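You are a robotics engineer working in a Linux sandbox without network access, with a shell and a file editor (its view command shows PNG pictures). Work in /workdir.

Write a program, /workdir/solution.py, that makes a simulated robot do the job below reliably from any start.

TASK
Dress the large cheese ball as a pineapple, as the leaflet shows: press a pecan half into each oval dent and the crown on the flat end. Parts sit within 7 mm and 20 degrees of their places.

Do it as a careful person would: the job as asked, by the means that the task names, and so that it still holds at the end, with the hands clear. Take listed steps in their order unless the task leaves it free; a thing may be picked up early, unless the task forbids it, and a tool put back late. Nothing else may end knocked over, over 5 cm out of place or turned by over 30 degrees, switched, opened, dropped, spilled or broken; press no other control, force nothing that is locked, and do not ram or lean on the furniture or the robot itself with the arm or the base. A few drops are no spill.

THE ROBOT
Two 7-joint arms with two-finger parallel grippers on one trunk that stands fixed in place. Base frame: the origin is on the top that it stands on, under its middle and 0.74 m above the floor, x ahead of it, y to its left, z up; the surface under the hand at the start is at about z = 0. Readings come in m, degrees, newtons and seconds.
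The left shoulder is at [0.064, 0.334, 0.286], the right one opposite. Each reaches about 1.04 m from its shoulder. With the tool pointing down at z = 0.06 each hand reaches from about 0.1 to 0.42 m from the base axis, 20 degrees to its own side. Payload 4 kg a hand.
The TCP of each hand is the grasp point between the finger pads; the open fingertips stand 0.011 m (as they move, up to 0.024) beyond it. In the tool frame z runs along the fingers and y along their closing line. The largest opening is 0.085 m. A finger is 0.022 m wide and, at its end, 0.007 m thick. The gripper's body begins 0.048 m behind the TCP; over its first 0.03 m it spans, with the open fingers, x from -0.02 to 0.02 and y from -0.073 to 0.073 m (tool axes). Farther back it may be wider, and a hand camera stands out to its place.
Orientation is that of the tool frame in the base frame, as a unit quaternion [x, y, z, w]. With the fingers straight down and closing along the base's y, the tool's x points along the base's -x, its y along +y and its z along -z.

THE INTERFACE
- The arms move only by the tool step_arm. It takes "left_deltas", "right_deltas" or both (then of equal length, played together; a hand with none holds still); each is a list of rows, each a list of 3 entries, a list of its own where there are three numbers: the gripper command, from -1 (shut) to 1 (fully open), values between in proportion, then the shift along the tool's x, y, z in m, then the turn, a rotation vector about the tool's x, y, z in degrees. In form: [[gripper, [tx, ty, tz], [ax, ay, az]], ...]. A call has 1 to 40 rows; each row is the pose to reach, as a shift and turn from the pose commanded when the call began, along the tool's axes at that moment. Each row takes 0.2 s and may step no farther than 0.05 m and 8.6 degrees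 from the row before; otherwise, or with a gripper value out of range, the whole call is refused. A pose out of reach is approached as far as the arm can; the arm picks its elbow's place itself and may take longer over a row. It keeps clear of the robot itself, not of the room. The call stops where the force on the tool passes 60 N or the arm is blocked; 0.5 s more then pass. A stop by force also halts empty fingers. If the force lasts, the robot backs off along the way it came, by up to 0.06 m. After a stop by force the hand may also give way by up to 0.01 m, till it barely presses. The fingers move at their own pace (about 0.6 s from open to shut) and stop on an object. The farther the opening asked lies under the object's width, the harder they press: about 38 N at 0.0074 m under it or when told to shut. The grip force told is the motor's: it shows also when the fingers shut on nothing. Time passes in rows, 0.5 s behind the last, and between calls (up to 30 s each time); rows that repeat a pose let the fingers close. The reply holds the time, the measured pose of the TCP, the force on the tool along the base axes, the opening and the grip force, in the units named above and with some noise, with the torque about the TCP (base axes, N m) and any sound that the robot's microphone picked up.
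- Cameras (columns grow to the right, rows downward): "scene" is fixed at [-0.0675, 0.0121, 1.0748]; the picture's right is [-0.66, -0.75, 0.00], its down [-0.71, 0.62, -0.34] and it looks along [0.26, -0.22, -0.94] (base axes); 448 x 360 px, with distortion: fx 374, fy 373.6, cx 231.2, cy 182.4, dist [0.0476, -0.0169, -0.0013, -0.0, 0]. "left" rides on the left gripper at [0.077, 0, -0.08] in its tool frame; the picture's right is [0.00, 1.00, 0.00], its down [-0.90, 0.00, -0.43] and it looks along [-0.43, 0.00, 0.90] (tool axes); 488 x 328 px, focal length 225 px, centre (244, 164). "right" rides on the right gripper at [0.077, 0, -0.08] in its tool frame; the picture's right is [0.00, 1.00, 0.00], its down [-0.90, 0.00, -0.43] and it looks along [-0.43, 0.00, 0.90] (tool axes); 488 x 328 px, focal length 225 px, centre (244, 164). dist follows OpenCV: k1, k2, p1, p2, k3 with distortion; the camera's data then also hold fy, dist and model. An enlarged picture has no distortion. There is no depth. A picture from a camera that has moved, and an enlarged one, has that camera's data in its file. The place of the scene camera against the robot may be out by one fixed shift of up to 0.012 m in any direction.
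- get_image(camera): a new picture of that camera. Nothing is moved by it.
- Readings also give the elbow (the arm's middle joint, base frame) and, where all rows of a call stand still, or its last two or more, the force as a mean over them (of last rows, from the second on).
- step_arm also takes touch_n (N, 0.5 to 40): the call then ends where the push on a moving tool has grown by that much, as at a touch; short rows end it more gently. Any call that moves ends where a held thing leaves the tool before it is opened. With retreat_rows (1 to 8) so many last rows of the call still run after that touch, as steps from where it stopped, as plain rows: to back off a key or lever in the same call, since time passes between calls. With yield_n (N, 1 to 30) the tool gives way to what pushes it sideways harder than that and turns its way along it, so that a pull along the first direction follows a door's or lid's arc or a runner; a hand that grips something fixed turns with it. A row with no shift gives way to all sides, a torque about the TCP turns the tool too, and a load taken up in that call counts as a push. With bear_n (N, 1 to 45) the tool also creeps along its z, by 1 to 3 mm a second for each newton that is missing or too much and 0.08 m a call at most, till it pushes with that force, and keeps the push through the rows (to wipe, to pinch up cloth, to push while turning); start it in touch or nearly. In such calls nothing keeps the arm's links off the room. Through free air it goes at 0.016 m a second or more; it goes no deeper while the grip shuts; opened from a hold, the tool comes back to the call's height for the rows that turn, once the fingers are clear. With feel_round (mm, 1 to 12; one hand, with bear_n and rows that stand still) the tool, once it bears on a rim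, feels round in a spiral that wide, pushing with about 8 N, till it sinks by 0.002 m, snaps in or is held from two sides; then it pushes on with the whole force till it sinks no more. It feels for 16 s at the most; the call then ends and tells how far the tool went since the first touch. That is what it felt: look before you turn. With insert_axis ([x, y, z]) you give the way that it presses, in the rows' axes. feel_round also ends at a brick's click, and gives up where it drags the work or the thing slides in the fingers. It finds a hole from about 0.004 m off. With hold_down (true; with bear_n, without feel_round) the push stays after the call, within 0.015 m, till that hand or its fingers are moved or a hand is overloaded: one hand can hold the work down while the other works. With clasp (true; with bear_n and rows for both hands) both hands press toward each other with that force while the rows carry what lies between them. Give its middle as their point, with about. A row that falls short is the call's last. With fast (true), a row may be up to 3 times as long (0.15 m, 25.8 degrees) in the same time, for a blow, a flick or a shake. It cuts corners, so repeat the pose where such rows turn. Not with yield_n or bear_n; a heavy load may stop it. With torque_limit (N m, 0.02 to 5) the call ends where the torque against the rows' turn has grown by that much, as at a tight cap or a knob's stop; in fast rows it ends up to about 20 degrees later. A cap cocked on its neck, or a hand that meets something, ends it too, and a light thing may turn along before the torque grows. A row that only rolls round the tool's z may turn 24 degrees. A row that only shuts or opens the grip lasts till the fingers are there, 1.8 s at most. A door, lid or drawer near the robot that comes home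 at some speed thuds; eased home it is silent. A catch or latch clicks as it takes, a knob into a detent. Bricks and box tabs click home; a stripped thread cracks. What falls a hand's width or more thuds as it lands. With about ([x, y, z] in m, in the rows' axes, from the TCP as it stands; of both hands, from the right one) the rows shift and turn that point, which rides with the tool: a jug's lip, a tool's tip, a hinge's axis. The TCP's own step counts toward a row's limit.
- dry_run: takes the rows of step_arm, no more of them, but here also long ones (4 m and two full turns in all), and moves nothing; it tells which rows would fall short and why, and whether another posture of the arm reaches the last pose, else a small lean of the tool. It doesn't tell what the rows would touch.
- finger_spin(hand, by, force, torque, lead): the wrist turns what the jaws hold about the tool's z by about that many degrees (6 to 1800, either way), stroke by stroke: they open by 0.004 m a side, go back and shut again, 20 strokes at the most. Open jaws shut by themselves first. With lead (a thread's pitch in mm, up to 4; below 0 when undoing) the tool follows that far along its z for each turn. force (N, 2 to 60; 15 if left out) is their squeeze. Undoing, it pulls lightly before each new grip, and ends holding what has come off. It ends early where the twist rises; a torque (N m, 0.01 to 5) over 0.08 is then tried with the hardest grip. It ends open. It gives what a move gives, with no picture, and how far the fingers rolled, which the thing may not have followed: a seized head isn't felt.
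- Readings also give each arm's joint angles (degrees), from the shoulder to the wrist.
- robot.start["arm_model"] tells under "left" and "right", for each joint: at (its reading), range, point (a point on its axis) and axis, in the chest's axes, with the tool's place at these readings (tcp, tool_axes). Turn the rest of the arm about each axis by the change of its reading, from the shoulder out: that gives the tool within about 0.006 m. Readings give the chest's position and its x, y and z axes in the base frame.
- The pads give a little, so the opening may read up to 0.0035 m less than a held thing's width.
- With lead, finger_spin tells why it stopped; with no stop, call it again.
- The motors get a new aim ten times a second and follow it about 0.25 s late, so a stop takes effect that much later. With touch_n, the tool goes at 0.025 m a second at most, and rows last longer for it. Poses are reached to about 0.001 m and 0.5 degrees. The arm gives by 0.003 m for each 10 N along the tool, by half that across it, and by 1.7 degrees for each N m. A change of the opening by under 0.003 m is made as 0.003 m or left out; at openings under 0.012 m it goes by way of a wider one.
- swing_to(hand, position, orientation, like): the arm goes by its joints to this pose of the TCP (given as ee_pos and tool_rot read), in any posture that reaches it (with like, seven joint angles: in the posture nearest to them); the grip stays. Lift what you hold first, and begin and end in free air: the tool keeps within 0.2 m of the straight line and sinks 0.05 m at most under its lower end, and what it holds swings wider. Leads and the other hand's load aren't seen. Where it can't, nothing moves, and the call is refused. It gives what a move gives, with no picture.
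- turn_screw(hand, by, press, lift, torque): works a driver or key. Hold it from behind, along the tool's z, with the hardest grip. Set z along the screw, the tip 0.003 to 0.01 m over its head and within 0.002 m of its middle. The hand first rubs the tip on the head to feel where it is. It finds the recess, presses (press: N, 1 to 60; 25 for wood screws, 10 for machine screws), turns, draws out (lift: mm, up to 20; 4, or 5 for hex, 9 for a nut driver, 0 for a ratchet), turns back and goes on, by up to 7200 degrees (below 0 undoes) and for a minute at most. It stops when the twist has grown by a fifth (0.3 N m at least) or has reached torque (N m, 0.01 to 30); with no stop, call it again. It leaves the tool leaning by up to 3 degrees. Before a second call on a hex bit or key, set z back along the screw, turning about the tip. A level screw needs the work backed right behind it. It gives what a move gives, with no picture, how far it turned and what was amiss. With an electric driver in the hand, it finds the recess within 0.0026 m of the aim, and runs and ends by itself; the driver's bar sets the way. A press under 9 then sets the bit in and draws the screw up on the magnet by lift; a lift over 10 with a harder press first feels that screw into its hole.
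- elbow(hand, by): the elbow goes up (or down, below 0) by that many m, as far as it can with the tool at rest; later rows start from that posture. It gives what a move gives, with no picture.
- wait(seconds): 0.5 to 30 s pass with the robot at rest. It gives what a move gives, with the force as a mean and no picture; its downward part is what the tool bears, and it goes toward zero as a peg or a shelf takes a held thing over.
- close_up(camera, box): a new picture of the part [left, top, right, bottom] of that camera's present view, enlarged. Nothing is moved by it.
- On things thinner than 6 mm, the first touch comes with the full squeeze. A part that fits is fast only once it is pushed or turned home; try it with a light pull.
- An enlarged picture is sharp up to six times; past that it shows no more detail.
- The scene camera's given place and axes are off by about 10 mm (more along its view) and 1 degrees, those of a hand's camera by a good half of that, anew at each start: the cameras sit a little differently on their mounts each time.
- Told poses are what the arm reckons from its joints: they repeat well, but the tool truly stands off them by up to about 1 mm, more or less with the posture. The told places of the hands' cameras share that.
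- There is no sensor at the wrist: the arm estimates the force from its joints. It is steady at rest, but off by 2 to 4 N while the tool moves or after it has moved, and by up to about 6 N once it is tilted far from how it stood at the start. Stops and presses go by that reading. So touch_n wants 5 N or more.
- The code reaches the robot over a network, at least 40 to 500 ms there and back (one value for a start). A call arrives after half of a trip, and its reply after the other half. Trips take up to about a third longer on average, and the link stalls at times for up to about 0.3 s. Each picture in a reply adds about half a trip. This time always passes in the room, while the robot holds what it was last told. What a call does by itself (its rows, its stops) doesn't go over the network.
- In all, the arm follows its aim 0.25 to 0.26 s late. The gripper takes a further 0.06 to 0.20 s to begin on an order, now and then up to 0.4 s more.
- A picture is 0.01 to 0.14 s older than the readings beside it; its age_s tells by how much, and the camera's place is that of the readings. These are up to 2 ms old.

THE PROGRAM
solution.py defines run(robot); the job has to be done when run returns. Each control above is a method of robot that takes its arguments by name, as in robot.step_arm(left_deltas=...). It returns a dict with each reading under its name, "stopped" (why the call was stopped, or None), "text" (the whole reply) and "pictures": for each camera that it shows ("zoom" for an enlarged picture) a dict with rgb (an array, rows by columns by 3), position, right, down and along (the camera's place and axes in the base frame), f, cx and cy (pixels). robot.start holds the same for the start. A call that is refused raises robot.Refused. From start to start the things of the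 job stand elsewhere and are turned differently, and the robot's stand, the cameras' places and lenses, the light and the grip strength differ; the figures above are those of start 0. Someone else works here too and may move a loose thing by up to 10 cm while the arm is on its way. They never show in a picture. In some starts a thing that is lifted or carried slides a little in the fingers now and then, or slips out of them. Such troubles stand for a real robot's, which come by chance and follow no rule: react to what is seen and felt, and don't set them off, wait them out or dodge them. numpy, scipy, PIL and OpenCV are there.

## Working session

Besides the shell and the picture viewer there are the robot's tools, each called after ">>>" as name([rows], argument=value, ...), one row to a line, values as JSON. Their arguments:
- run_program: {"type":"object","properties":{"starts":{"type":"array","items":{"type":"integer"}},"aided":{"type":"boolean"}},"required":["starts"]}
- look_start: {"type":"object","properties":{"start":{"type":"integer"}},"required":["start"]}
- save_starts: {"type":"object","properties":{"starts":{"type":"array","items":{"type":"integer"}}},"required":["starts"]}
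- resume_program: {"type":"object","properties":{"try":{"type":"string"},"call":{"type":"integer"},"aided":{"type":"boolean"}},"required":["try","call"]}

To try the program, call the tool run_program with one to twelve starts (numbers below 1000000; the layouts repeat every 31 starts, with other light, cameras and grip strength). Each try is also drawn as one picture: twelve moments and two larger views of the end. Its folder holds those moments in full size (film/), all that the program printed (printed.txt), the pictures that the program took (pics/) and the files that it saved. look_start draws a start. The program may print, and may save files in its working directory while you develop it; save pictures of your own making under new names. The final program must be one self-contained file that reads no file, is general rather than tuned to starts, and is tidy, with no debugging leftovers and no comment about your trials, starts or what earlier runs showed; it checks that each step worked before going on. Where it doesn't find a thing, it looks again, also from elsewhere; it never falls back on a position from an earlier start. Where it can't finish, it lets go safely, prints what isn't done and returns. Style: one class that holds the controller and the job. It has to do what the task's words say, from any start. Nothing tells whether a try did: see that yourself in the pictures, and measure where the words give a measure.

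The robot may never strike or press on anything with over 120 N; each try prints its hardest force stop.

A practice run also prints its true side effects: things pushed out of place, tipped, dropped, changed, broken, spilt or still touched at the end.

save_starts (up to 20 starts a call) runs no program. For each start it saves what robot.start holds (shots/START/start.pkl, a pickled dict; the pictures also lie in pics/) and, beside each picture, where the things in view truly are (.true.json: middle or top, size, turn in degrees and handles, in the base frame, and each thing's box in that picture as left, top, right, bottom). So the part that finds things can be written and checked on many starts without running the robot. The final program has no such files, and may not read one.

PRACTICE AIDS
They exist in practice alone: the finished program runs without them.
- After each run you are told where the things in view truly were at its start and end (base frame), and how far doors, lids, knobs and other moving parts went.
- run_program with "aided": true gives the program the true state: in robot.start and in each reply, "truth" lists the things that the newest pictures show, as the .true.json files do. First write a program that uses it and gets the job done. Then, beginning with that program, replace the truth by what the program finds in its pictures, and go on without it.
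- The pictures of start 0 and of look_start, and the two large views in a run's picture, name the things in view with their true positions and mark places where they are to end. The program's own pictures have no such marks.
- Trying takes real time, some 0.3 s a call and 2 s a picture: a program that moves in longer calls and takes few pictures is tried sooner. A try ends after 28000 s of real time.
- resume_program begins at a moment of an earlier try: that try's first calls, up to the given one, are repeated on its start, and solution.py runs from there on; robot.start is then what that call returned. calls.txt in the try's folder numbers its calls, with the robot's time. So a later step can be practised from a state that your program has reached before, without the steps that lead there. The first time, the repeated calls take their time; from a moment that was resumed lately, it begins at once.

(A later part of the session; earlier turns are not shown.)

```bash
cd /workdir && cat src/20_views.py src/25_scene.py
```

```text
    # ------------------------------------------------------------------ pictures

    def as_view(self, camera, picture):
        """A picture with its camera's data, its tints against the table's wood, and what each pixel shows."""
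        log = np.log(cv2.GaussianBlur(picture["rgb"].astype(np.float32), (0, 0), 0.8) + 4)
        red, blue, light = log[..., 0] - log[..., 1], log[..., 2] - log[..., 1], log[..., 1]
        if camera not in self.wood:
            wooden = (red - blue > 0.42) & (red > 0.12) & (light > 3.3)
            self.wood[camera] = np.median(red[wooden]), np.median(blue[wooden])
        red, blue = red - self.wood[camera][0], blue - self.wood[camera][1]
        rules = {GREEN: (red < -0.2) & (blue < -0.1) | (red < -0.1) & (blue < -0.27),
                 BLUE: (red < -0.33) & (blue > 0.25), NUT: red > 0.13, ELSE: light < 3.2,
                 WHITE: (red < -0.11) & (blue > 0.19), CHEESE: (red < -0.085) & (red > -0.26),
                 WOOD: (red > -0.085) & (np.abs(blue) < 0.2)}
        kinds = np.select(list(rules.values()), list(rules), ELSE).astype(np.uint8)
        axes = Rotation.from_matrix(np.c_[picture["right"], picture["down"], picture["along"]]).as_matrix()
        return {"camera": camera, "position": np.array(picture["position"]), "axes": axes,
                "focal": np.array([picture["f"], picture.get("fy") or picture["f"]]),
                "centre": np.array([picture["cx"], picture["cy"]]) - 0.5, "lens": np.array(picture.get("dist", ())),
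                "red": red, "blue": blue, "light": light, "kinds": kinds}

    def eye(self, view, error=None):
        """The pose of a view's camera, corrected for the error of its mount."""
        error = self.mount_error[view["camera"]] if error is None else error
        return view["position"] + view["axes"] @ error[:3], view["axes"] @ Rotation.from_rotvec(error[3:]).as_matrix()

    def project(self, view, points, error=None):
        position, axes = self.eye(view, error)
        local = (points - position) @ axes
        flat = np.clip(local[..., :2] / np.maximum(local[..., 2:], 1e-4), -2, 2)
        if view["lens"].any():
            squared = np.minimum((flat ** 2).sum(-1, keepdims=True), 2.0)
            flat = flat * (1 + squared * (view["lens"][0] + squared * view["lens"][1]))
        return flat * view["focal"] + view["centre"]

    def rays(self, view, pixels):
        flat = ideal = (np.asarray(pixels, float) - view["centre"]) / view["focal"]
        for _ in range(4 if view["lens"].any() else 0):
            squared = (ideal ** 2).sum(-1, keepdims=True)
            ideal = flat / (1 + squared * (view["lens"][0] + squared * view["lens"][1]))
        return self.unit(np.concatenate([ideal, np.ones_like(ideal[..., :1])], -1) @ self.eye(view)[1].T)

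    def on_level(self, view, pixels, height):
        """Where the rays through the pixels meet the level plane at this height."""
        position, rays = self.eye(view)[0], self.rays(view, pixels)
        return position + rays * (height - position[2]) / np.minimum(rays[..., 2:], -1e-3)

    def sample(self, view, image, points):
        """The image's values at the points' pixels; zero outside the picture."""
        pixels = np.rint(self.project(view, points)).astype(int)
        u, v = pixels[..., 0], pixels[..., 1]
        inside = (u >= 0) & (v >= 0) & (u < image.shape[1]) & (v < image.shape[0])
        values = image[np.where(inside, v, 0), np.where(inside, u, 0)]
        values[~inside] = 0
        return values

    def photo(self, camera, point=None, radius=None):
        """A whole picture, or an enlarged one of what lies within radius of the point."""
        if point is None:
            return self.as_view(camera, self.robot.get_image(camera=camera)["pictures"][camera])
        first, (position, axes) = self.robot.start["pictures"][camera], self.pose(camera)
        frame = {"camera": camera, "position": position + axes @ CAMERA_AT, "axes": axes @ CAMERA_AXES,
                 "focal": first["f"], "centre": np.array([first["cx"], first["cy"]]), "lens": np.zeros(0)}
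        size = np.array(first["rgb"].shape[1::-1], float)
        depth = max((point - frame["position"]) @ frame["axes"][:, 2], 0.05)
        half = size / size[1] * np.clip(first["f"] * radius / depth, size[1] / 12, size[1] / 2.2)
        middle = np.clip(self.project(frame, point), half, size - half)
        reply = self.robot.close_up(camera=camera, box=np.r_[middle - half, middle + half].tolist())
        return self.as_view(camera, reply["pictures"]["zoom"])

    def sight_gap(self, eye, points):
        """How closely the lines of sight from the eye to the points pass fixtures, ball and crown."""
        line = points[..., None, :] + np.linspace(0.04, 1, 25)[:, None] * (eye - points)[..., None, :]
        crown = self.to_crown(line) + np.where(self.to_crown(points) < -0.01, 1, 0.008)[..., None]
        return np.min([self.to_fixtures(line), self.to_ball(line, -0.004), crown,
                       *(self.to_column(hand, line) for hand in HANDS)], 0).min(-1)

    def in_sight(self, view, points):
        """Which of the points a hand's present view shows from near enough, with nothing before them."""
        eye, other = self.eye(view)[0], OTHER[view["camera"]]
        centres, radii = self.body(other, self.joints(other), self.opening[other])
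        passing = np.linalg.norm(np.cross(self.unit(points - eye)[:, None], centres[0] - eye), axis=-1)
        return ((self.sample(view, view["kinds"], points) > ELSE) & (np.linalg.norm(points - eye, axis=1) < 0.55)
                & (passing > radii).all(1) & (self.sight_gap(eye, points) > 0))

    def look_at(self, point, distance, hands, earlier=(), apart=35, turned=0, normal=UP, lean=40):
        """Aim a hand's camera at the point, from up to lean degrees off the normal; gives the hand, or None.

        The line of sight lies apart degrees from those of the earlier tool axes, and the tool is turned from them.
        """
        base = self.upright(normal)
        aimed = DOWN @ self.turn("y", AIM_OFF_FINGERS)
        sight = self.turn("y", -AIM_OFF_FINGERS)[:, 2]
        options = []
        for tilt in np.linspace(0, lean, 3):
            for leaning in base @ np.array(self.leanings(tilt, 12)):
                eye = point + distance * leaning[:, 2]
                if self.sight_gap(eye, point) < 0.002:
                    continue
                for roll in range(0, 360, 30):
                    axes = leaning @ self.turn("z", roll) @ aimed
                    if all(self.angle(axes @ sight, other @ sight) >= apart
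                           and self.twist(axes, other) >= turned for other in earlier):
                        for hand in hands:
                            effort = self.twist(axes, self.aim[hand][1]) + 60 * (hand != self.active)
                            options.append((effort + (0.5 if earlier else 2) * tilt, hand,
                                            (eye - axes @ CAMERA_AT, axes), 0.02 * tilt * (not earlier)))
        plans = []
        for _, hand, pose, penalty in sorted(options, key=lambda option: option[0]):
            plan = self.plan(hand, [pose])
            if plan and plan["gap"] > 0.015:
                plans.append(dict(plan, cost=plan["cost"] + penalty + 1.5 * (hand != self.active)))
            if len(plans) == 12:
                break
        for plan in sorted(plans, key=lambda plan: plan["cost"])[:3]:
            try:
                self.go(plan)
                return plan["hand"]
            except Setback as setback:
                print(setback)
        return None

    # ------------------------------------------------------------------ the leaflet and the platter

    @staticmethod
    def oval(radii, count, power=2.0):
        """Points round an oval in the xy plane."""
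        turn = np.linspace(0, 2 * np.pi, count, endpoint=False)
        circle = np.c_[np.cos(turn), np.sin(turn)]
        return np.c_[np.sign(circle) * np.abs(circle) ** (2 / power) * radii, np.zeros(count)]

    def leaflet_pattern(self):
        """Points in the leaflet's frame, each with what it should show."""
        sheet = np.array([[0, 1, 0], [np.sin(LEAFLET_LEAN), 0, np.cos(LEAFLET_LEAN)], [0, 0, 0]])
        pattern = []
        for across, up, *radii, slant in LEAFLET_DRAWINGS:
            for share, shift, count, kind in ((0.3, 0.17, 4, CHEESE), (0.88, 0, 10, BLUE), (1.18, 0, 10, WHITE)):
                ring = self.oval(share * np.array(radii), count) + [shift * radii[0], 0, 0]
                pattern += [(point, kind) for point in (ring @ self.turn("z", slant).T + [across, up, 0]) @ sheet]
        for across in np.linspace(-1, 1, 9) * (LEAFLET_WIDTH / 2 - 0.005):
            pattern += [(np.array([across, up, 0]) @ sheet, WHITE) for up in (0.005, 0.115)]
            pattern += [(np.array([-0.008, across, 0]), WOOD)]
        pattern += [(np.array([0, side * (LEAFLET_WIDTH / 2 + 0.008), 0]), WOOD) for side in (1, -1)]
        return pattern

    def platter_outline(self, margin, count):
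        return self.oval(PLATTER_RADII + margin, count, 2.4) + [0.002, 0, 0.013]

    def platter_pattern(self):
        """Points in the platter's frame, each with what it should show."""
        pattern = [(point, WOOD if margin > 0 else BLUE) for margin in (-0.008, -0.003, 0.003, 0.009)
                   for point in self.platter_outline(margin, 26)]
        pattern += [(np.array([x, y, 0.008]), BLUE) for x in (0.09, 0.12) for y in (-0.04, 0, 0.04)]
        for index, dent in enumerate(DENTS):
            height, kind = (0.005, NUT) if index in self.filled else (0, CHEESE)
            points = [[-0.009, 0, height], [0.009, 0, height]] @ self.turn("yx", dent[3:]).T
            pattern += [(point + np.array(dent[:3]) / 1000, kind) for point in points]
        return pattern

    def search(self, score, around, spread, count):
        """The row of numbers within spread of around that scores best, by a narrowing random search."""
        rows = around + spread * self.random.uniform(-1, 1, (count, len(spread)))
        jitter = np.multiply(spread, 2 / count ** (1 / len(spread)))
        for keep in np.geomspace(count / 120 + 20, 15, 9).astype(int):
            scores = np.concatenate([score(part) for part in np.array_split(rows, len(rows) // 3000 + 1)])
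            best, jitter = rows[np.argsort(-scores)[:keep]], 0.68 * jitter
            rows = np.r_[best, np.repeat(best, 12, 0) + jitter * self.random.normal(size=(12 * keep, len(spread)))]
        return best[0]

    @staticmethod
    def set_out(points, places):
        """The points, once for each place: a row of x, y, z and degrees about the vertical."""
        turns = Rotation.from_rotvec(np.radians(places[:, 3:]) * UP).as_matrix()
        return points @ turns.transpose(0, 2, 1) + places[:, None, :3]

    def match(self, views, pattern, around, spread, count):
        """The pose on the table, within spread of (x, y, degrees), at which the pattern fits the views best.

        Also gives the share of the pattern's points in view that fit. White tells little: so are wall and robot.
        """
        points, wanted = np.array([p for p, _ in pattern]), np.array([kind for _, kind in pattern])
        worth = np.where(np.eye(8), [0, 0, 0.7, 0.3, 1.5, 1.5, 1.5, 1], [0, 0, -0.7, -0.15, -0.5, -0.5, -0.3, -0.3])

        def seen(places):
            world = self.set_out(points, np.insert(places, 2, 0, 1))
            return np.array([self.sample(view, view["kinds"], world) for view in views])

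        best = self.search(lambda places: worth[wanted, seen(places)].sum((0, 2)), around, spread, count)
        kinds = seen(best[None])
        share = (kinds == wanted).sum() / max((kinds > ELSE).sum(), len(points) / 2)
        return (best * [1, 1, 0], self.turn("z", best[2])), share

    def place_of(self, pose):
        return np.array([pose[0][0], pose[0][1], self.heading(pose[1][:, 0])])

    def find_leaflet(self, views):
        """The leaflet and the wall behind it are all that can be in the arms' way high up."""
        for _ in range(4):
            self.leaflet, share = self.match(views, self.leaflet_pattern(), [0.45, 0, 0], [0.45, 0.65, 110], 100000)
            if share > 0.6:
                return
            views = [self.photo(camera) for camera in self.mount_error]
        print("The leaflet is not seen clearly.")

    def find_platter(self, views):
        self.platter = self.match(views, self.platter_pattern(), [0.35, 0, 0], [0.35, 0.55, 180], 80000)[0]

    def platter_stands(self, view):
        """Whether a whole view shows the platter's outline where it is thought to be."""
        inner, outer = (self.sample(view, view["kinds"], self.platter_outline(margin, 90) @ self.platter[1].T
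                                    + self.platter[0]) for margin in (-0.006, 0.006))
        return ((inner == WOOD) | (outer == BLUE)).sum() < 5 and ((inner == BLUE) & (outer == WOOD)).sum() > 8

    def match_platter(self, view, reach):
        """Move the platter to where this view shows it, up to reach away; tells whether it was seen."""
        if self.calibrated and self.platter_stands(view):
            return True
        pose, share = self.match([view], self.platter_pattern(), self.place_of(self.platter),
                                 [reach, reach, min(180, 700 * reach)], int(2e5 * reach))
        if share > 0.55:
            self.platter = pose
        return share > 0.55

    def trace_rims(self, view):
        """Find the thin dark rims of the empty dents, and the outlines of seated pecans, in an enlarged view.

        Gives points on the rims in the platter's frame, their pixels and the rims' normals in the picture.
        """
        eye, rims = self.eye(view)[0], []
        for index, dent in enumerate(DENTS):
            middle, axes = self.on_ball(dent)
            if self.unit(eye - middle) @ axes[:, 2] > 0.5:
                rim = self.oval(PECAN[0], 24) + 0.0045 * UP if index in self.filled else self.oval(DENT_RADII, 24)
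                rims.append(rim @ self.turn("yx", dent[3:]).T + np.array(dent[:3]) / 1000)
        if not rims:
            return np.empty((0, 3)), np.empty((0, 2)), np.empty((0, 2))
        rims = np.array(rims)
        per_mm = self.scale(view, self.on_ball(BALL_TOP)[0])
        shade = view["light"] + view["blue"]
        dark = cv2.GaussianBlur(shade, (0, 0), 1.5 * per_mm) - cv2.GaussianBlur(shade, (0, 0), 0.3 * per_mm)
        size = 2 * int(1.5 * per_mm) + 1
        dark[cv2.erode((view["kinds"] == CHEESE).astype(np.uint8), np.ones((size, size))) == 0] = 0
        if self.filled:
            nuts = cv2.GaussianBlur(self.nut_mask(view, per_mm).astype(np.float32), (0, 0), 0.6 * per_mm)
            dark += 0.24 * nuts * (1 - nuts)
        wide = cv2.GaussianBlur(np.clip(dark, 0, 0.06), (0, 0), 0.8 * per_mm)
        few = rims[:, ::2].reshape(-1, 3)
        place = self.search(lambda places: self.sample(view, wide, self.set_out(few, places)).sum(1),
                            np.insert(self.place_of(self.platter), 2, 0),
                            [0.009, 0.009, 0.001 if self.calibrated else 0.012, 5], 4000)
        pixels = self.project(view, self.set_out(rims.reshape(-1, 3), place[None])[0]).reshape(len(rims), -1, 2)
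        normals = self.unit(np.roll(pixels, -1, 1) - np.roll(pixels, 1, 1))[..., ::-1] * [1, -1]
        steps = np.linspace(-1.6, 1.6, 41) * per_mm
        across = pixels[..., None, :] + normals[..., None, :] * steps[:, None]
        depth = map_coordinates(dark, [across[..., 1], across[..., 0]], order=1)
        found = (depth.max(-1) > 0.015) & (np.abs(depth.argmax(-1) - 20) < 19)
        found &= (found.mean(1) > 0.45)[:, None]
        return rims[found], (pixels + normals * steps[depth.argmax(-1)][..., None])[found], normals[found]

    def fit_rims(self, traced, hands=()):
        """Fit the platter's pose, and the mounts of these hands' cameras, to pairs of a view and its traced rims.

        Gives the median misfit in pixels.
        """
        first = np.r_[self.place_of(self.platter), np.ravel([self.mount_error[hand] for hand in hands])]
        leeway = np.r_[0.01, 0.01, 1.0, np.tile([0.01] * 3 + [0.012] * 3, len(hands))]

        def misfit(x):
            errors = dict(zip(hands, x[3:].reshape(-1, 6)))
            place = np.insert(x[:3], 2, 0)[None]
            return np.concatenate([((self.project(view, self.set_out(points, place)[0], errors.get(view["camera"]))
                                     - pixels) * normals).sum(1) for view, (points, pixels, normals) in traced])

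        x = least_squares(lambda x: np.r_[misfit(x), (x - first) / leeway], first, loss="soft_l1", x_scale=leeway).x
        self.platter = np.r_[x[:2], 0], self.turn("z", x[2])
        self.mount_error.update(zip(hands, x[3:].reshape(-1, 6)))
        return np.median(np.abs(misfit(x)))

    def study_ball(self, hand, count):
        """Enlarged views of the ball from well different sides, each with its traced rims; and the whole views."""
        traced, whole, earlier, turned = [], [], [], 0 if self.calibrated else 70
        for _ in range(count + 3):
            if len(traced) == count or not self.look_at(self.on_ball(BALL_TOP)[0], 0.2, [hand], earlier, 35, turned):
                break
            earlier.append(self.aim[hand][1])
            whole.append(self.photo(hand))
            if self.match_platter(whole[-1], 0.02 if traced else 0.12):
                self.take_note(whole[-1])
                view = self.photo(hand, self.on_ball(BALL_TOP)[0], 0.075)
                rims = self.trace_rims(view)
                if len(rims[0]) >= 12:
                    traced.append((view, rims))
        return traced, whole

    def calibrate(self):
        """The dents show at once where the platter stands and how each hand's camera sits on its mount."""
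        traced, whole = (right + left for right, left in zip(self.study_ball("right", 4), self.study_ball("left", 4)))
        hands = [hand for hand in HANDS if sum(view["camera"] == hand for view, _ in traced) >= 2]
        if not hands:
            self.find_platter([self.photo(camera) for camera in self.mount_error])
            raise Setback("the ball's dents are not seen")
        traced = [pair for pair in traced if pair[0]["camera"] in hands]
        self.fit_rims(traced, hands)
        self.hands, self.calibrated = hands, True
        self.fit_rims([(view, self.trace_rims(view)) for view, _ in traced], hands)
        leaflet, share = self.match(whole, self.leaflet_pattern(), self.place_of(self.leaflet), [0.03, 0.03, 4], 4000)
        if share > 0.7:
            self.leaflet = leaflet

    def locate_platter(self):
        """Measure the platter's pose anew, but keep the old one where the two agree."""
        before, traced = self.platter, []
        for hand in sorted(self.hands, key=lambda hand: hand != self.active):
            if len(traced) < 2 and (hand == self.active or not self.held):
                traced += self.study_ball(hand, 3)[0]
        if len(traced) < 2 or self.fit_rims(traced) > 2.5:
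            return
        ends = np.array([[-0.11, 0, 0], [0.06, 0, 0]])
        shift = ends @ (self.platter[1] - before[1]).T + self.platter[0] - before[0]
        if np.linalg.norm(shift, axis=1).max() < 0.0025:
            self.platter = before
```

```bash
cd /workdir && cat src/28_table.py src/30_pecans.py; sed -n 205,225p src/10_motion.py
```

```text
    # ------------------------------------------------------------------ keeping track of the table

    def on_table(self, points, margin=0.0):
        plan = ((points - self.leaflet[0]) @ self.leaflet[1])[..., :2]
        return ((plan > TABLE[0] + margin) & (plan < TABLE[1] - margin)).all(-1)

    def spot(self, view, kind, height, least, most):
        """Where the patches of this kind and size (in square mm) lie, about this high over the table or the ball."""
        eye, axes = self.eye(view)
        _, _, stats, middles = cv2.connectedComponentsWithStats((view["kinds"] == kind).astype(np.uint8))
        found = []
        for pixels, middle in zip(stats[1:, cv2.CC_STAT_AREA], middles[1:]):
            if pixels < 12:
                continue
            line = np.linspace(eye, self.on_level(view, middle, height), 200)
            point = line[np.argmax(np.r_[self.to_ball(line[:-1], 0.004) < 0, True])]
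            depth = (point - eye) @ axes[:, 2]
            area = 1e6 * pixels * depth ** 3 / np.linalg.norm(point - eye) / view["focal"].prod()
            if (least < area < most and self.on_table(point, -0.08)
                    and self.to_leaflet(line).min() > 0 and self.to_leaflet(point) > height / 3):
                found.append(point)
        return found

    def note_crown(self, view):
        for point in self.spot(view, GREEN, 0.045, 900, 6000):
            if self.crown is None or self.to_crown(point) > 0:
                self.crown = np.r_[point[:2], 0.06], np.eye(3)

    def take_note(self, view):
        """Bring the map, the loose pecans and the crown up to date from a whole view by an empty hand."""
        if self.held:
            return
        if not self.crowned:
            self.note_crown(view)
        eye = self.eye(view)[0]
        seen = self.on_table(GRID, -0.08) & (self.sample(view, view["kinds"], GRID) > ELSE)
        seen[seen] = self.in_sight(view, GRID[seen])
        self.ground[seen] = self.sample(view, view["kinds"], GRID[seen])
        self.bare = CELL * distance_transform_edt(self.ground == WOOD)
        seated = [self.backed(self.on_ball(DENTS[index]), -0.005)[0] for index in self.filled]
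        found = [point for point in self.spot(view, NUT, 0.008, 130, 1500)
                 if np.linalg.norm(point - eye) < 0.6 and (point[2] > 0.034 or self.to_ball(point) > 0.007)
                 and all(np.linalg.norm(np.cross(self.unit(point - eye), pecan - eye)) > 0.012 for pecan in seated)]
        self.pecans = found + [old for old in self.pecans if not self.in_sight(view, old[None])[0]
                               and all(np.linalg.norm(old - new) > 0.025 for new in found)]

    def look_further(self, distance=0.36):
        """Look at the largest part of the table that is not yet seen; tells whether there was one."""
        unseen = (self.ground == UNSEEN) & self.on_table(GRID, -0.02) & (self.to_ball(GRID + 0.012 * UP) > 0.01)
        unseen &= np.min([self.to_fixtures(GRID), *(self.to_column(hand, GRID) for hand in HANDS)], 0) > 0.01
        if not unseen.any():
            return False
        likely = unseen * np.exp(-np.linalg.norm(GRID - self.platter[0], axis=-1) / 0.2)
        point = GRID[np.unravel_index((gaussian_filter(likely, 6) * unseen).argmax(), unseen.shape)]
        hand = self.look_at(point, distance, self.hands)
        if hand:
            self.take_note(self.photo(hand))
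        self.ground[(self.ground == UNSEEN) & (np.linalg.norm(GRID - point, axis=-1) < 0.07)] = ELSE
        return True

    def forget_table(self):
        self.ground[:] = UNSEEN

    def tries_at(self, point):
        return sum(np.linalg.norm(point - place) < 0.018 for place in self.tried)

    def bare_spots(self, room):
        """Places well inside the table with this much bare wood all round, the nearest to the platter first."""
        spots = GRID[::4, ::4][self.bare[::4, ::4] >= room]
        spots = spots[self.on_table(spots, 0.14) & (self.to_fixtures(spots) > room + 0.02)]
        return sorted(spots, key=lambda spot: np.linalg.norm(spot - self.platter[0]) + 0.2 * self.tries_at(spot))

    # ------------------------------------------------------------------ measuring pecans and the crown

    def scale(self, view, point):
        """Pixels for each mm at this point."""
        return view["focal"][0] / max((point - self.eye(view)[0]) @ view["axes"][:, 2], 0.05) / 1000

    @staticmethod
    def smoothed(mask, gaps, spikes):
        """The mask with gaps and spikes of up to these radii (in pixels) taken off."""
        for operation, radius in ((cv2.MORPH_CLOSE, gaps), (cv2.MORPH_OPEN, spikes)):
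            disc = cv2.getStructuringElement(cv2.MORPH_ELLIPSE, (2 * int(radius) + 1,) * 2)
            mask = cv2.morphologyEx(mask.astype(np.uint8), operation, disc)
        return mask

    @staticmethod
    def outlines(mask):
        return [outline[:, 0] for outline in cv2.findContours(mask, cv2.RETR_EXTERNAL, cv2.CHAIN_APPROX_NONE)[0]]

    def nut_mask(self, view, per_mm):
        """The nut-coloured patches, those of touching pecans cut apart at their waist."""
        mask = self.smoothed(view["kinds"] == NUT, 0.8 * per_mm, 0.8 * per_mm)
        for outline in self.outlines(mask):
            hull = cv2.convexHull(outline)
            if cv2.contourArea(hull) > 600 * per_mm ** 2:
                depth = np.array([cv2.pointPolygonTest(hull, point, True) for point in outline.astype(float)])
                first = depth.argmax()
                steps = np.abs(np.arange(len(outline)) - first)
                far = np.minimum(steps, len(outline) - steps) > 40 * per_mm
                if far.any() and depth[first] > 2 * per_mm:
                    second = np.where(far, np.linalg.norm(outline - outline[first], axis=1), np.inf).argmin()
                    cv2.line(mask, outline[first].tolist(), outline[second].tolist(), 0, 2)
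        return mask

    def sight(self, view, solid, near, within):
        """What an enlarged view tells of the pecan or the crown nearest to a point, or None.

        Gives the eye, the ray to its middle, the planes through the eye that touch its outline, and how grooved it is.
        """
        per_mm, size = self.scale(view, near), np.array(view["kinds"].shape[::-1])
        if solid is PECAN:
            mask, least, most = self.nut_mask(view, per_mm), 130, 750
        else:
            mask, least, most = self.smoothed(view["kinds"] == GREEN, per_mm, 5 * per_mm), 900, 4500
        outlines = [outline for outline in self.outlines(mask) if least < cv2.contourArea(outline) / per_mm ** 2 < most
                    and outline.min() > 0 and (outline < size - 1).all()]
        offsets = [np.linalg.norm(outline.mean(0) - self.project(view, near)) / per_mm / 1000 for outline in outlines]
        if not outlines or min(offsets) > within:
            return None
        hull = cv2.convexHull(outlines[np.argmin(offsets)])[:, 0]
        outward = self.oval(1, 36)[:, :2]
        along = outward[:, ::-1] * [-1, 1]
        touch = outward * ((hull @ outward.T).max(0) + 0.3)[:, None] + along * (along @ hull.mean(0))[:, None]
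        planes = self.unit(np.cross(self.rays(view, touch + 20 * along), self.rays(view, touch - 20 * along)))
        inner = cv2.fillConvexPoly(np.zeros(size[::-1], np.uint8), hull, 1)
        inner = cv2.erode(inner, np.ones((int(5 * per_mm),) * 2))
        light = view["light"]
        ridges = cv2.GaussianBlur(light, (0, 0), 0.5 * per_mm) - cv2.GaussianBlur(light, (0, 0), 1.2 * per_mm)
        moments = cv2.moments(hull)
        return {"eye": self.eye(view)[0], "planes": planes, "grooves": ridges[inner > 0].std(),
                "ray": self.rays(view, np.array([moments["m10"], moments["m01"]]) / moments["m00"])}

    def fit_solid(self, solid, sightings, first, floor=None, flat=False):
        """The pose near the first at which the solid touches the planes of all sightings, and the misfit in mm.

        With a floor (a pose) the solid rests on its xy plane, and with flat it does so without leaning.
        """
        planes = np.array([sighting["planes"] for sighting in sightings])
        eyes = np.array([[sighting["eye"]] for sighting in sightings])

        def moved(x):
            return first[0] + x[:3] / 1000, first[1] @ Rotation.from_rotvec(x[3:] / 10).as_matrix()

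        def misfit(x):
            position, axes = moved(x)
            gaps = ((position - eyes) * planes).sum(-1) + self.reach(solid, planes @ axes)
            gaps = (gaps - 0.8 * gaps.mean(1, keepdims=True)).ravel()  # an outline may be a little wide or narrow
            if floor is not None:
                normal = floor[1][:, 2]
                sunk = (position - floor[0]) @ normal - self.reach(solid, -normal @ axes)
                gaps = np.r_[gaps, [sunk] * 20, np.repeat(0.03 * flat * (normal @ axes)[:2], 20)]
            return np.r_[1000 * gaps, 0.02 * x]

        result = least_squares(misfit, np.zeros(6), loss="soft_l1", f_scale=0.5 if solid is PECAN else 2, max_nfev=30)
        return moved(result.x), np.sqrt(np.mean(result.fun[:planes[..., 0].size] ** 2))

    def crossing(self, sightings):
        """The point nearest to all rays."""
        across = [np.eye(3) - np.outer(sighting["ray"], sighting["ray"]) for sighting in sightings]
        return np.linalg.solve(sum(across), sum(part @ sighting["eye"] for part, sighting in zip(across, sightings)))

    def lies_on_ball(self, point):
        return point[2] > 0.03 and self.to_ball(point) < 0.012

    def floors_under(self, point):
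        """The poses of what a thing at this point may rest on: a dent, or else table, board or platter."""
        if self.lies_on_ball(point):
            return [dent for dent in map(self.on_ball, DENTS) if np.linalg.norm(dent[0] - point) < 0.013]
        return [(level * UP, np.eye(3)) for level in (0, BOARD_HEIGHT)]

    def fit_thing(self, solid, sightings):
        """The pose of a pecan or the crown from two or more sightings, whether it rests flat, and the misfit."""
        if solid is PECAN:
            firsts = [(self.crossing(sightings), leaning @ self.turn("z", yaw) @ side) for side in (np.eye(3), FLIP)
                      for yaw in (0, 60, 120) for leaning in self.leanings(0) + self.leanings(45, 4)]
        else:
            firsts = [(self.crossing(sightings) + 0.015 * leaning[:, 2], leaning)
                      for leaning in self.leanings(0) + self.leanings(78)]

        def fit(first, floor=None, flat=False):
            pose, misfit = self.fit_solid(solid, sightings, first, floor, flat)
            facing = np.array([-sighting["ray"] @ pose[1][:, 2] for sighting in sightings])
            grooved = np.array([sighting["grooves"] > 0.045 for sighting in sightings])
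            wrong_side = (solid is PECAN) * np.where(grooved, facing < 0, facing > 0.5).sum()
            odd = 0 if flat else 0.35 if floor else 0.55
            sunk = max(0, self.reach(solid, -UP @ pose[1]) - pose[0][2]) * (solid is PECAN)
            return {"solid": solid, "pose": pose, "flat": flat, "misfit": misfit, "sightings": sightings,
                    "doubt": misfit / self.good_fit(solid) + 0.6 * wrong_side + odd + 200 * sunk}

        fits = [min(map(fit, firsts), key=lambda thing: thing["doubt"])]
        place, axes = fits[0]["pose"]
        for floor in self.floors_under(place):
            level = floor[1] @ self.turn("z", self.heading(axes[:, 0] @ floor[1]))
            fits.append(fit((place, level), floor, True))
            if solid is PECAN:
                fits += [fit((place, level @ FLIP), floor, True), fit((place, axes), floor)]
        return min(fits, key=lambda thing: thing["doubt"])

    @staticmethod
    def good_fit(solid):
        """The misfit in mm that is usual for a true pose."""
        return 0.5 if solid is PECAN else 2.5

    def inspect(self, solid, near):
        """Look at the pecan or the crown near this point from several sides; gives its fit with the views."""
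        distance, radius, lean = (0.19, 0.036, 40) if solid is PECAN else (0.24, 0.075, 56)
        sightings, views, earlier, thing = [], [], [], None
        for _ in range(5):
            hand = self.look_at(near, distance, self.hands, earlier, lean=lean)
            if not hand:
                break
            earlier.append(self.aim[hand][1])
            if not sightings:
                views.append(self.photo(hand))
                self.take_note(views[-1])
                places = self.pecans if solid is PECAN else [self.crown[0]]
                nearest = min(places, key=lambda place: np.linalg.norm(place - near), default=UP)
                if np.linalg.norm(nearest - near) > 0.04:
                    raise Setback("it is not where it was seen")
                near = nearest
            views.append(self.photo(hand, near, radius))
            sighting = self.sight(views[-1], solid, near, (0.4 if sightings else 0.6) * radius)
            if not sighting:
                continue
            sightings.append(sighting)
            near = sighting["eye"] + sighting["ray"] * (near[2] - sighting["eye"][2]) / sighting["ray"][2]
            if len(sightings) > 1:
                thing = self.fit_thing(solid, sightings)
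                near = thing["pose"][0]
                if thing["doubt"] < 0.9 and thing["flat"] or len(sightings) == 3:
                    break
        if thing is None or thing["misfit"] > 2.4 * self.good_fit(solid):
            raise Setback("its shape is not seen clearly")
        return dict(thing, views=views)

    def to_fixtures(self, points):
        """Distance to the leaflet, the walls and the mast."""
        plan = ((points - self.leaflet[0]) @ self.leaflet[1])[..., :2]
        askew = 0.05 * np.abs(plan[..., 1]) * (plan[..., 0] > 0)
        found = [self.to_leaflet(points), np.minimum(plan - FREE_ROOM[0], FREE_ROOM[1] - plan).min(-1) - askew]
        found += [self.to_segment(points, a, b) - radius for a, b, radius in MAST]
        return np.min(found, 0)

    def to_column(self, hand, points):
        shoulder = self.chain[hand]["point"][1]
        foot = np.r_[self.chain[hand]["point"][0, :2], 0.0]
        return np.minimum(self.to_segment(points, foot, foot + 0.25 * UP) - 0.052,
                          np.linalg.norm(points - shoulder, axis=-1) - 0.072)

    def clearance(self, hand, q, opening, working=False, beside=None):
        """The least gap around the arm. Working fingers may come close to the work.

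        beside is the posture of the other arm; without it only that arm's column counts.
        """
        centres, radii = self.body(hand, q, opening)
```

```bash
cd /workdir && cat src/40_handling.py src/50_job.py src/90_run.py
```

```text
    # ------------------------------------------------------------------ taking and putting down

    def pecan_grip(self, yaw, pitch=0, slide=0.0, gap=0.006, side=np.eye(3)):
        """A grip on a pecan: the fingers turned by yaw from across it, leaning by pitch and slid along their edge.

        Gives the tool's pose in the pecan's frame, and over the spot on which the pecan is put down again.
        """
        width = 2 * self.reach(PECAN, self.turn("z", yaw)[:, 1])
        axes, lower = self.turn("y", pitch) @ DOWN, np.copysign(1, pitch)
        corner = [lower * np.interp(abs(pitch), (0, 15, 30, 45, 65), (11, 4.5, 1.5, 0, -2)) / 1000 + slide, 0,
                  (0.0016 if pitch else TIP_LIFT) - 0.0045]
        tcp = corner + lower * 0.011 * axes[:, 0] - self.tip_reach(width) * axes[:, 2]
        pose = self.placed((np.zeros(3), self.turn("z", yaw)), (tcp, axes))
        cost = (np.interp(abs((yaw + 90) % 180 - 90), (0, 20, 40, 90), (0, 1, 3, 1.5)) + abs(pitch) / 15
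                + 200 * abs(slide) + 300 * (0.006 - gap))
        return {"pose": self.placed((np.zeros(3), side), pose), "rest": (pose[0] + 0.0055 * UP, pose[1]),
                "width": width, "gap": gap, "cost": cost}

    def plain_grips(self, gaps=(0.006,)):
        """The grips in which a pecan can be pressed into a dent."""
        return [self.pecan_grip(yaw, gap=gap) for yaw in (0, 180) for gap in gaps]

    def shifting_grips(self, side):
        """The grips by which a pecan can be brought to a better place."""
        leans = [(0, slide) for slide in (0, 0.0045, -0.0045, 0.009, -0.009)]
        leans += [(pitch, 0) for pitch in (15, -15, 30, -30, 45, -45)]
        return [self.pecan_grip(yaw + half_turn, pitch, slide, gap, side) for yaw in (0, 20, -20, 40, -40, 90)
                for half_turn in (0, 180) for pitch, slide in leans for gap in (0.006, 0.003)]

    def flipping_grips(self):
        """Taken from low on one side and let go from low on the other, a pecan tips over onto its base."""
        rest = np.array([-0.02, 0, 0.027]), self.turn("y", -50) @ DOWN
        return [dict(self.pecan_grip(yaw, 65, side=FLIP), rest=rest) for yaw in (0, 180)]

    def crown_grips(self, pose):
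        """Grips on the crown's tuft, the fingers slanted to its axis and closing about level."""
        grips, standing = [], pose[1][2, 2] > 0.9
        resting = (0.061 if standing else TUFT_RADIUS + 0.003) * UP, pose[1]
        for slant, cost in ((30, 0), (45, 0), (60, 0.6), (15, 0.6), (0, 1.2), (75, 1.2), (90, 1.2), (102, 2)):
            for side in range(0, 360, 30 if standing else 15):
                for roll in (0, 180):
                    grip = np.zeros(3), self.turn("zyz", [roll, slant, side]) @ DOWN
                    rest = self.placed(resting, grip)
                    if abs(rest[1][2, 1]) < 0.2 and rest[1][2, 2] < -0.45:
                        grips.append({"pose": grip, "rest": rest, "width": 2 * TUFT_RADIUS, "gap": 0.012,
                                      "cost": cost, "slant": slant, "roll": roll})
        return grips

    def fingers_fit(self, tool, grip, thing):
        """Whether the views show that all the room which the fingers need round the thing is empty."""
        place, half = thing["pose"][0], grip["width"] / 2 + grip["gap"]
        local = np.stack(np.meshgrid(np.linspace(-0.011, 0.011, 5), np.outer([1, -1], [half, half + 0.007]),
                                     self.tip_reach(grip["width"]) - np.array([0, 0.005, 0.012, 0.025])), -1)
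        points = (tool[0] + local.reshape(-1, 1, 3) @ tool[1].T + self.oval(min(0.4 * grip["gap"], 0.003), 6))
        points = points.reshape(-1, 3)
        lowest = np.interp(self.to_platter_rim(points), (-0.022, -0.012, 0.002, 0.003), (0.009, 0.015, 0.015, 0.0008))
        if ((points[:, 2] < lowest).any() or self.to_crown(points).min() < -0.002
                or self.to_ball(points).min() < (-0.004 if self.lies_on_ball(place) else 0.002)):
            return False
        empty = points[:, 2] > place[2] + 0.018
        for view in thing["views"]:
            kinds = self.sample(view, view["kinds"], points)
            empty |= (kinds == WOOD) | (points[:, 2] > BOARD_HEIGHT + 0.0008) & ~np.isin(kinds, (UNSEEN, NUT))
        return empty.all()

    def way_to(self, tool):
        """From hovering over a grip down into it."""
        return [(self.backed(tool, 0.035)[0] + 0.03 * UP, tool[1]), self.backed(tool, 0.02), tool]

    def taking_plan(self, thing, grips, hands, onward=lambda hand, grip: 0):
        """The best plan to take the thing by one of the grips; onward gives the cost of what follows, or None."""
        plans = []
        for grip in sorted(grips, key=lambda grip: grip["cost"]):
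            if plans and grip["cost"] > plans[0]["grip"]["cost"] + 1.1:
                break
            tool = self.placed(thing["pose"], grip["pose"])
            if "views" in thing and not self.fingers_fit(tool, grip, thing):
                continue
            for hand in hands:
                plan = self.plan(hand, self.way_to(tool), grip["width"] + 2 * grip["gap"])
                later = plan and onward(hand, grip)
                if later is not None:
                    cost = plan["cost"] + 2 * grip["cost"] + later + 1.5 * (hand != self.active)
                    plans.append(dict(plan, grip=grip, cost=cost))
        return self.cheapest(plans)

    def is_holding(self):
        return self.state[self.active + "_grip_width"] > self.opening[self.active] + 0.003

    def take(self, plan, thing):
        """Hover, make sure that the thing still lies there, close the fingers on it and lift it."""
        hand, grip, solid, place = plan["hand"], plan["grip"], thing["solid"], thing["pose"][0]
        self.set_opening(hand, grip["width"] + 2 * grip["gap"])
        self.go(plan)
        radius, leeway = (0.028, 0.003) if solid is PECAN else (0.07, 0.012)
        sighting = self.sight(self.photo(hand, place, radius), solid, place, 0.5 * radius)
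        if sighting is None or np.linalg.norm(np.cross(sighting["ray"], place - sighting["eye"])) > leeway:
            self.take_note(self.photo(hand))
            raise Setback("it is not under the hand")
        if solid is PECAN:
            thing = self.fit_thing(solid, thing["sightings"] + [sighting], thing["pose"])
        hover, above, tool = self.way_to(self.placed(thing["pose"], grip["pose"]))
        self.glide(hand, above)
        if not self.feel_to(hand, tool):
            raise Setback("the fingers met something")
        self.set_opening(hand, grip["width"] - 0.009)
        if not self.is_holding() and solid is PECAN:
            self.set_opening(hand, 0.009)
        if not self.is_holding():
            raise Setback("the fingers closed on nothing")
        self.held = {"hand": hand, "grip": grip, "solid": solid}
        if solid is PECAN:
            self.pecans = [pecan for pecan in self.pecans if np.linalg.norm(pecan - place) > 0.012]
        else:
            self.crown = None
        self.glide(hand, above, hover, within=0.006)
        if not self.is_holding():
            raise Setback("it slipped out of the fingers")

    def putting_plan(self, room, usable):
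        """A plan to put the held thing down where there is this much room and the spot is usable, or None."""
        hand, grip = self.held["hand"], self.held["grip"]
        for place in self.bare_spots(room)[:60]:
            plans = []
            for spot in [(place, self.turn("z", yaw)) for yaw in range(0, 360, 45)]:
                plan = self.plan(hand, self.way_to(self.placed(spot, grip["rest"])), grip["width"] + 0.006)
                if plan and usable(spot):
                    plans.append(dict(plan, place=place))
            if plans:
                return self.cheapest(plans)
        return None

    def put_down(self, usable=lambda spot: True):
        """Lay the held thing on a bare spot, one that is usable if there is any."""
        hand, grip, solid = self.held["hand"], self.held["grip"], self.held["solid"]
        plan = (self.putting_plan(0.065, usable) or self.putting_plan(0.04, usable)
                or self.putting_plan(0.03, lambda spot: True))
        if not plan:
            raise Setback("there is no bare spot within reach")
        hover, above, tool = plan["poses"]
        self.go(plan)
        self.glide(hand, above)
        self.feel_to(hand, tool)
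        self.set_opening(hand, grip["width"] + 0.006)
        self.held = None
        if solid is PECAN:
            self.pecans.append(plan["place"] + 0.006 * UP)
        else:
            self.crown = plan["place"] + 0.06 * UP, np.eye(3)
        self.withdraw(hand, above)
        self.withdraw(hand, hover)

    # ------------------------------------------------------------------ the pecans

    def seating_plan(self, hand, index):
        """A plan to hold a pecan into a dent; the fingers lean off its normal only where the arm needs that."""
        dent, plans = self.on_ball(DENTS[index]), []
        for lean in (0, 4, 8, 12, 16):
            for leaning in self.leanings(lean):
                pecan = self.placed(dent, (self.reach(PECAN, -leaning[2]) * UP, leaning))
                for grip in self.plain_grips():
                    tool = self.placed(pecan, grip["pose"])
                    plan = self.plan(hand, [self.backed(tool, 0.045), tool], RELEASE_OPENING)
                    if plan:
                        plans.append(dict(plan, lean=lean, cost=plan["cost"] + 0.25 * lean))
            if any(plan["gap"] > 0.015 or plan["lean"] < lean for plan in plans):
                break
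        return self.cheapest(plans)

    def seating_plans(self, index):
        """The plans of the hands that are about equally fit for this dent."""
        plans = [plan for plan in (self.seating_plan(hand, index) for hand in self.hands) if plan]
        if not plans:
            raise Setback("the dent is out of reach")
        awkward = [plan["lean"] + 400 * max(0, 0.015 - plan["gap"]) for plan in plans]
        return [plan for plan, score in zip(plans, awkward) if score < min(awkward) + 3]

    def choose_pecan(self, hands):
        """The loose pecan to try next. Those near the platter, which both hands reach, are kept for last."""
        def order(pecan):
            reaching = [hand for hand in hands if np.linalg.norm(pecan - self.chain[hand]["point"][1]) < 0.7]
            return (self.tries_at(pecan) - 2 * self.lies_on_ball(pecan) + 0.7 * (not reaching)
                    + 0.15 * (self.active not in reaching) - 0.5 * np.linalg.norm(pecan - self.platter[0]))

        for distance in (0.36, 0.28):
            patience = 2 if len(self.pecans) + len(self.filled) >= len(DENTS) else 0
            while min(map(self.tries_at, self.pecans), default=99) > patience and self.look_further(distance):
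                pass
            if min(map(self.tries_at, self.pecans), default=99) < 4:
                break
            self.forget_table()
        if not self.pecans:
            raise Setback("no loose pecan is seen")
        return min(self.pecans, key=order)

    def shift_pecan(self, pecan, hands):
        """Turn a pecan over, or lay it flat where one of these hands can take it in a plain grip."""
        upside_down = pecan["pose"][1][2, 2] < 0
        plan = upside_down and pecan["flat"] and self.taking_plan(pecan, self.flipping_grips(), self.hands)
        side = FLIP if upside_down and not plan else np.eye(3)
        plan = plan or self.taking_plan(pecan, self.shifting_grips(side), self.hands)
        if not plan:
            if self.to_crown(pecan["pose"][0] + 0.05 * UP) < 0.1 and not self.crowned:
                return self.shift_crown(self.inspect(CROWN, self.crown[0]))
            raise Setback("no grip fits the pecan")
        self.take(plan, pecan)
        grips, hands = (self.flipping_grips(), self.hands) if side is FLIP else (self.plain_grips(), hands)
        self.put_down(lambda spot: self.taking_plan({"pose": self.placed(spot, (0.0045 * UP, side))}, grips, hands))

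    def is_seated(self, pose, index):
        """Whether a pecan at this pose lies well within what is allowed."""
        place, axes = self.backed(self.on_ball(DENTS[index]), -0.0045)
        turned = min(self.twist(pose[1], axes @ self.turn("z", yaw)) for yaw in (0, 180))
        return np.linalg.norm(pose[0] - place) < 0.0045 and turned < 13

    def press_home(self, plan, index, pecan):
        """From hovering, press on the pecan in a dent with the shut fingertips, and check that it stays."""
        hand, (hover, (_, axes)) = plan["hand"], plan["poses"]
        normal = self.on_ball(DENTS[index])[1][:, 2]
        top = pecan[0] + 0.0045 * normal - self.tip_reach(0) * axes[:, 2], axes
        self.set_opening(hand, 0)
        felt = self.press(hand, top, normal, np.arange(0.004, -0.0061, -0.001), 5)
        self.withdraw(hand, hover)
        self.set_opening(hand, 0.03)
        if not felt or not self.pecan_in(hand, index):
            raise Setback("the pecan did not stay in its dent")

    def pecan_in(self, hand, index):
        """The pose of the pecan that the hand's camera sees well seated in a dent, dome up, or None."""
        dent = self.on_ball(DENTS[index])
        place = self.backed(dent, -0.0045)
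        sighting = self.sight(self.photo(hand, place[0], 0.028), PECAN, place[0], 0.012)
        if not sighting or sighting["grooves"] < 0.04:
            return None
        pose, misfit = self.fit_solid(PECAN, [sighting], place, dent, True)
        return pose if misfit < 0.9 and self.is_seated(pose, index) else None

    def seat_pecan(self, index):
        """Lay the held pecan into its dent, let go and press it home."""
        hand, plan = self.active, self.seating_plan(self.active, index)
        if not plan:
            raise Setback("the dent is out of reach")
        self.go(plan)
        self.check_platter(hand)
        if not self.is_holding():
            raise Setback("the pecan slipped out of the fingers")
        hover, tool = plan["poses"]
        heights = np.r_[0.007, 0.005, 0.0035, np.arange(0.002, -0.003, -0.0007)]
        self.press(hand, tool, self.on_ball(DENTS[index])[1][:, 2], heights, 2.5)
        self.set_opening(hand, RELEASE_OPENING)
        self.held = None
        self.withdraw(hand, hover)
        pecan = self.pecan_in(hand, index)
        if not pecan:
            raise Setback("the pecan does not lie well in its dent")
        self.press_home(plan, index, pecan)

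    def fill_dent(self, index):
        """One try to fill a dent; it may end with a pecan only brought into a better place."""
        plans = self.seating_plans(index)
        hands = [plan["hand"] for plan in plans]
        self.tried.append(self.choose_pecan(hands))
        pecan = self.inspect(PECAN, self.tried[-1])
        place = self.tried[-1] = pecan["pose"][0]
        if any(np.linalg.norm(place - self.on_ball(DENTS[other])[0]) < 0.012 for other in self.filled):
            return
        if self.is_seated(pecan["pose"], index):
            plan = self.cheapest(plans)
            self.go(plan)
            self.press_home(plan, index, pecan["pose"])
        else:
            ready = pecan["flat"] and pecan["pose"][1][2, 2] > 0
            plan = ready and self.taking_plan(pecan, self.plain_grips((0.006, 0.0035, 0.002)), hands)
            if not plan:
                if not ready or self.tries_at(place) > 1 or all(map(self.tries_at, self.pecans)):
                    self.shift_pecan(pecan, hands)
                return
            self.take(plan, pecan)
            self.seat_pecan(index)
        self.filled.add(index)
        self.pecans = [loose for loose in self.pecans if np.linalg.norm(loose - self.on_ball(DENTS[index])[0]) > 0.015]

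    def firm_up(self, index):
        """Press a seated pecan once more, since the fingers may have loosened it while laying its neighbours."""
        plan = min(self.seating_plans(index), key=lambda plan: plan["cost"] + 3 * (plan["hand"] != self.active))
        self.set_opening(plan["hand"], 0.03)
        self.go(plan)
        pecan = self.pecan_in(plan["hand"], index)
        self.filled.discard(index)
        if not pecan:
            raise Setback("a pecan has left its place")
        self.press_home(plan, index, pecan)
        self.filled.add(index)

    # ------------------------------------------------------------------ the crown

    def crowning_plan(self, hand, grip):
        """A plan to hold the crown onto the flat end in this grip, and to draw the open fingers back."""
        seat, plans = self.on_ball(SEAT), []
        normal = seat[1][:, 2]
        for side in (180, 155, 205, 130, 230):
            tool = seat[0] + 0.0605 * normal, seat[1] @ self.turn("zyz", [grip["roll"], grip["slant"], side]) @ DOWN
            poses = [(tool[0] + 0.035 * normal + 0.03 * UP, tool[1]), (tool[0] + 0.015 * normal, tool[1]),
                     tool, self.backed(tool, 0.07)]
            plan = self.plan(hand, poses, 0.075)
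            if plan:
                plans.append(dict(plan, cost=plan["cost"] + abs(side - 180) / 50))
        return self.cheapest(plans)

    def crown_taking_plan(self, crown):
        costs = {}

        def onward(hand, grip):
            key = hand, grip["slant"], grip["roll"]
            if key not in costs:
                plan = self.crowning_plan(hand, grip)
                costs[key] = plan and 0.5 * plan["cost"]
            return costs[key]

        return self.taking_plan(crown, self.crown_grips(crown["pose"]), self.hands, onward)

    def shift_crown(self, crown):
        """Bring the crown to a free spot from which it can be taken to the ball."""
        self.crown = crown["pose"]
        plan = self.taking_plan(crown, self.crown_grips(crown["pose"]), self.hands)
        if not plan:
            raise Setback("no grip fits the crown")
        self.take(plan, crown)
        resting = (0.06 if crown["pose"][1][2, 2] > 0.9 else TUFT_RADIUS) * UP, crown["pose"][1]
        self.put_down(lambda spot: all(np.linalg.norm(spot[0] - pecan) > 0.12 for pecan in self.pecans)
                      and self.crown_taking_plan({"pose": self.placed(spot, resting)}))

    def find_crown(self):
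        self.note_crown(self.photo("scene"))
        for distance in (0.42, 0.34):
            while self.crown is None and self.look_further(distance):
                pass
            if self.crown is not None:
                return
            self.forget_table()
        raise Setback("the crown is not seen")

    def put_on_crown(self):
        """One try to press the crown onto the flat end; it counts once the crown is seen to stay there."""
        if self.crown is None:
            self.find_crown()
        try:
            crown = self.inspect(CROWN, self.crown[0])
        except Setback:
            if self.tries_at(self.crown[0]):
                self.crown = None
            self.tried.append(self.crown[0] if self.crown else UP)
            raise
        self.crown, seat = crown["pose"], self.on_ball(SEAT)
        normal = seat[1][:, 2]
        if (np.linalg.norm(self.backed(self.crown, 0.05)[0] - seat[0] - 0.01 * normal) < 0.007
                and self.angle(self.crown[1][:, 2], normal) < 15):
            self.crowned = True
            return
        plan = self.crown_taking_plan(crown)
        if not plan:
            return self.shift_crown(crown)
        hand = plan["hand"]
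        self.take(plan, crown)
        plan = self.crowning_plan(hand, plan["grip"])
        if not plan:
            raise Setback("the flat end is out of reach")
        self.go(plan)
        if not self.is_holding():
            raise Setback("the crown slipped out of the fingers")
        _, before, tool, clear = plan["poses"]
        self.glide(hand, before)
        self.press(hand, tool, normal, np.r_[0.01, 0.007, np.arange(0.004, -0.0071, -0.001)], 8)
        self.set_opening(hand, 0.075)
        self.held, self.crown = None, (tool[0], seat[1])
        self.withdraw(hand, clear)

    # ------------------------------------------------------------------ the job

    def get_bearings(self):
        views = [self.as_view(camera, picture) for camera, picture in self.robot.start["pictures"].items()]
        self.find_leaflet(views)
        self.find_platter(views)
        for view in views:
            self.note_crown(view) if view["camera"] == "scene" else self.take_note(view)
        while self.crown is None and self.look_further(0.42):
            pass

    def recover(self):
        """After a setback: get clear of the work, put down what is held, and look for what was lost."""
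        hand = self.active
        pose = self.aim[hand] = self.pose(hand)
        if self.held and not self.is_holding():
            self.held = None
            self.forget_table()
        if self.to_low_things(self.backed(pose, -0.02)[0]) < 0.025:
            if not self.held and self.is_holding():
                self.set_opening(hand, self.state[hand + "_grip_width"] + 0.007)
            self.withdraw(hand, self.way_to(pose)[1])
            self.withdraw(hand, self.way_to(pose)[0])
        if self.held:
            self.put_down()
        elif np.linalg.norm(pose[0] - self.platter[0]) < 0.2:
            hand = self.look_at(self.on_ball(BALL_TOP)[0], 0.24, self.hands)
            if hand:
                self.take_note(self.photo(hand))

    def attempt(self, step, *arguments):
        """Run a step; after a setback, make ready for the next one."""
        for action in (lambda: step(*arguments), self.recover, self.recover, self.recover):
            try:
                return action()
            except Setback as setback:
                print(f"Setback: {setback}.")

    def fill_dents(self):
        for index in range(len(DENTS)):
            for _ in range(12):
                if index not in self.filled:
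                    self.attempt(self.fill_dent, index)

    def dress(self):
        self.get_bearings()
        self.attempt(self.calibrate)
        self.fill_dents()
        for index in sorted(self.filled):
            self.attempt(self.firm_up, index)
        self.fill_dents()
        for _ in range(10):
            if not self.crowned:
                self.attempt(self.put_on_crown)
        self.attempt(self.park, self.active)
        empty = [index + 1 for index in range(len(DENTS)) if index not in self.filled]
        if empty:
            print(f"Not done: no pecan sits in dents {empty}.")
        if not self.crowned:
            print("Not done: the crown does not sit on the flat end.")


def run(robot):
    PineappleDresser(robot).dress()
```

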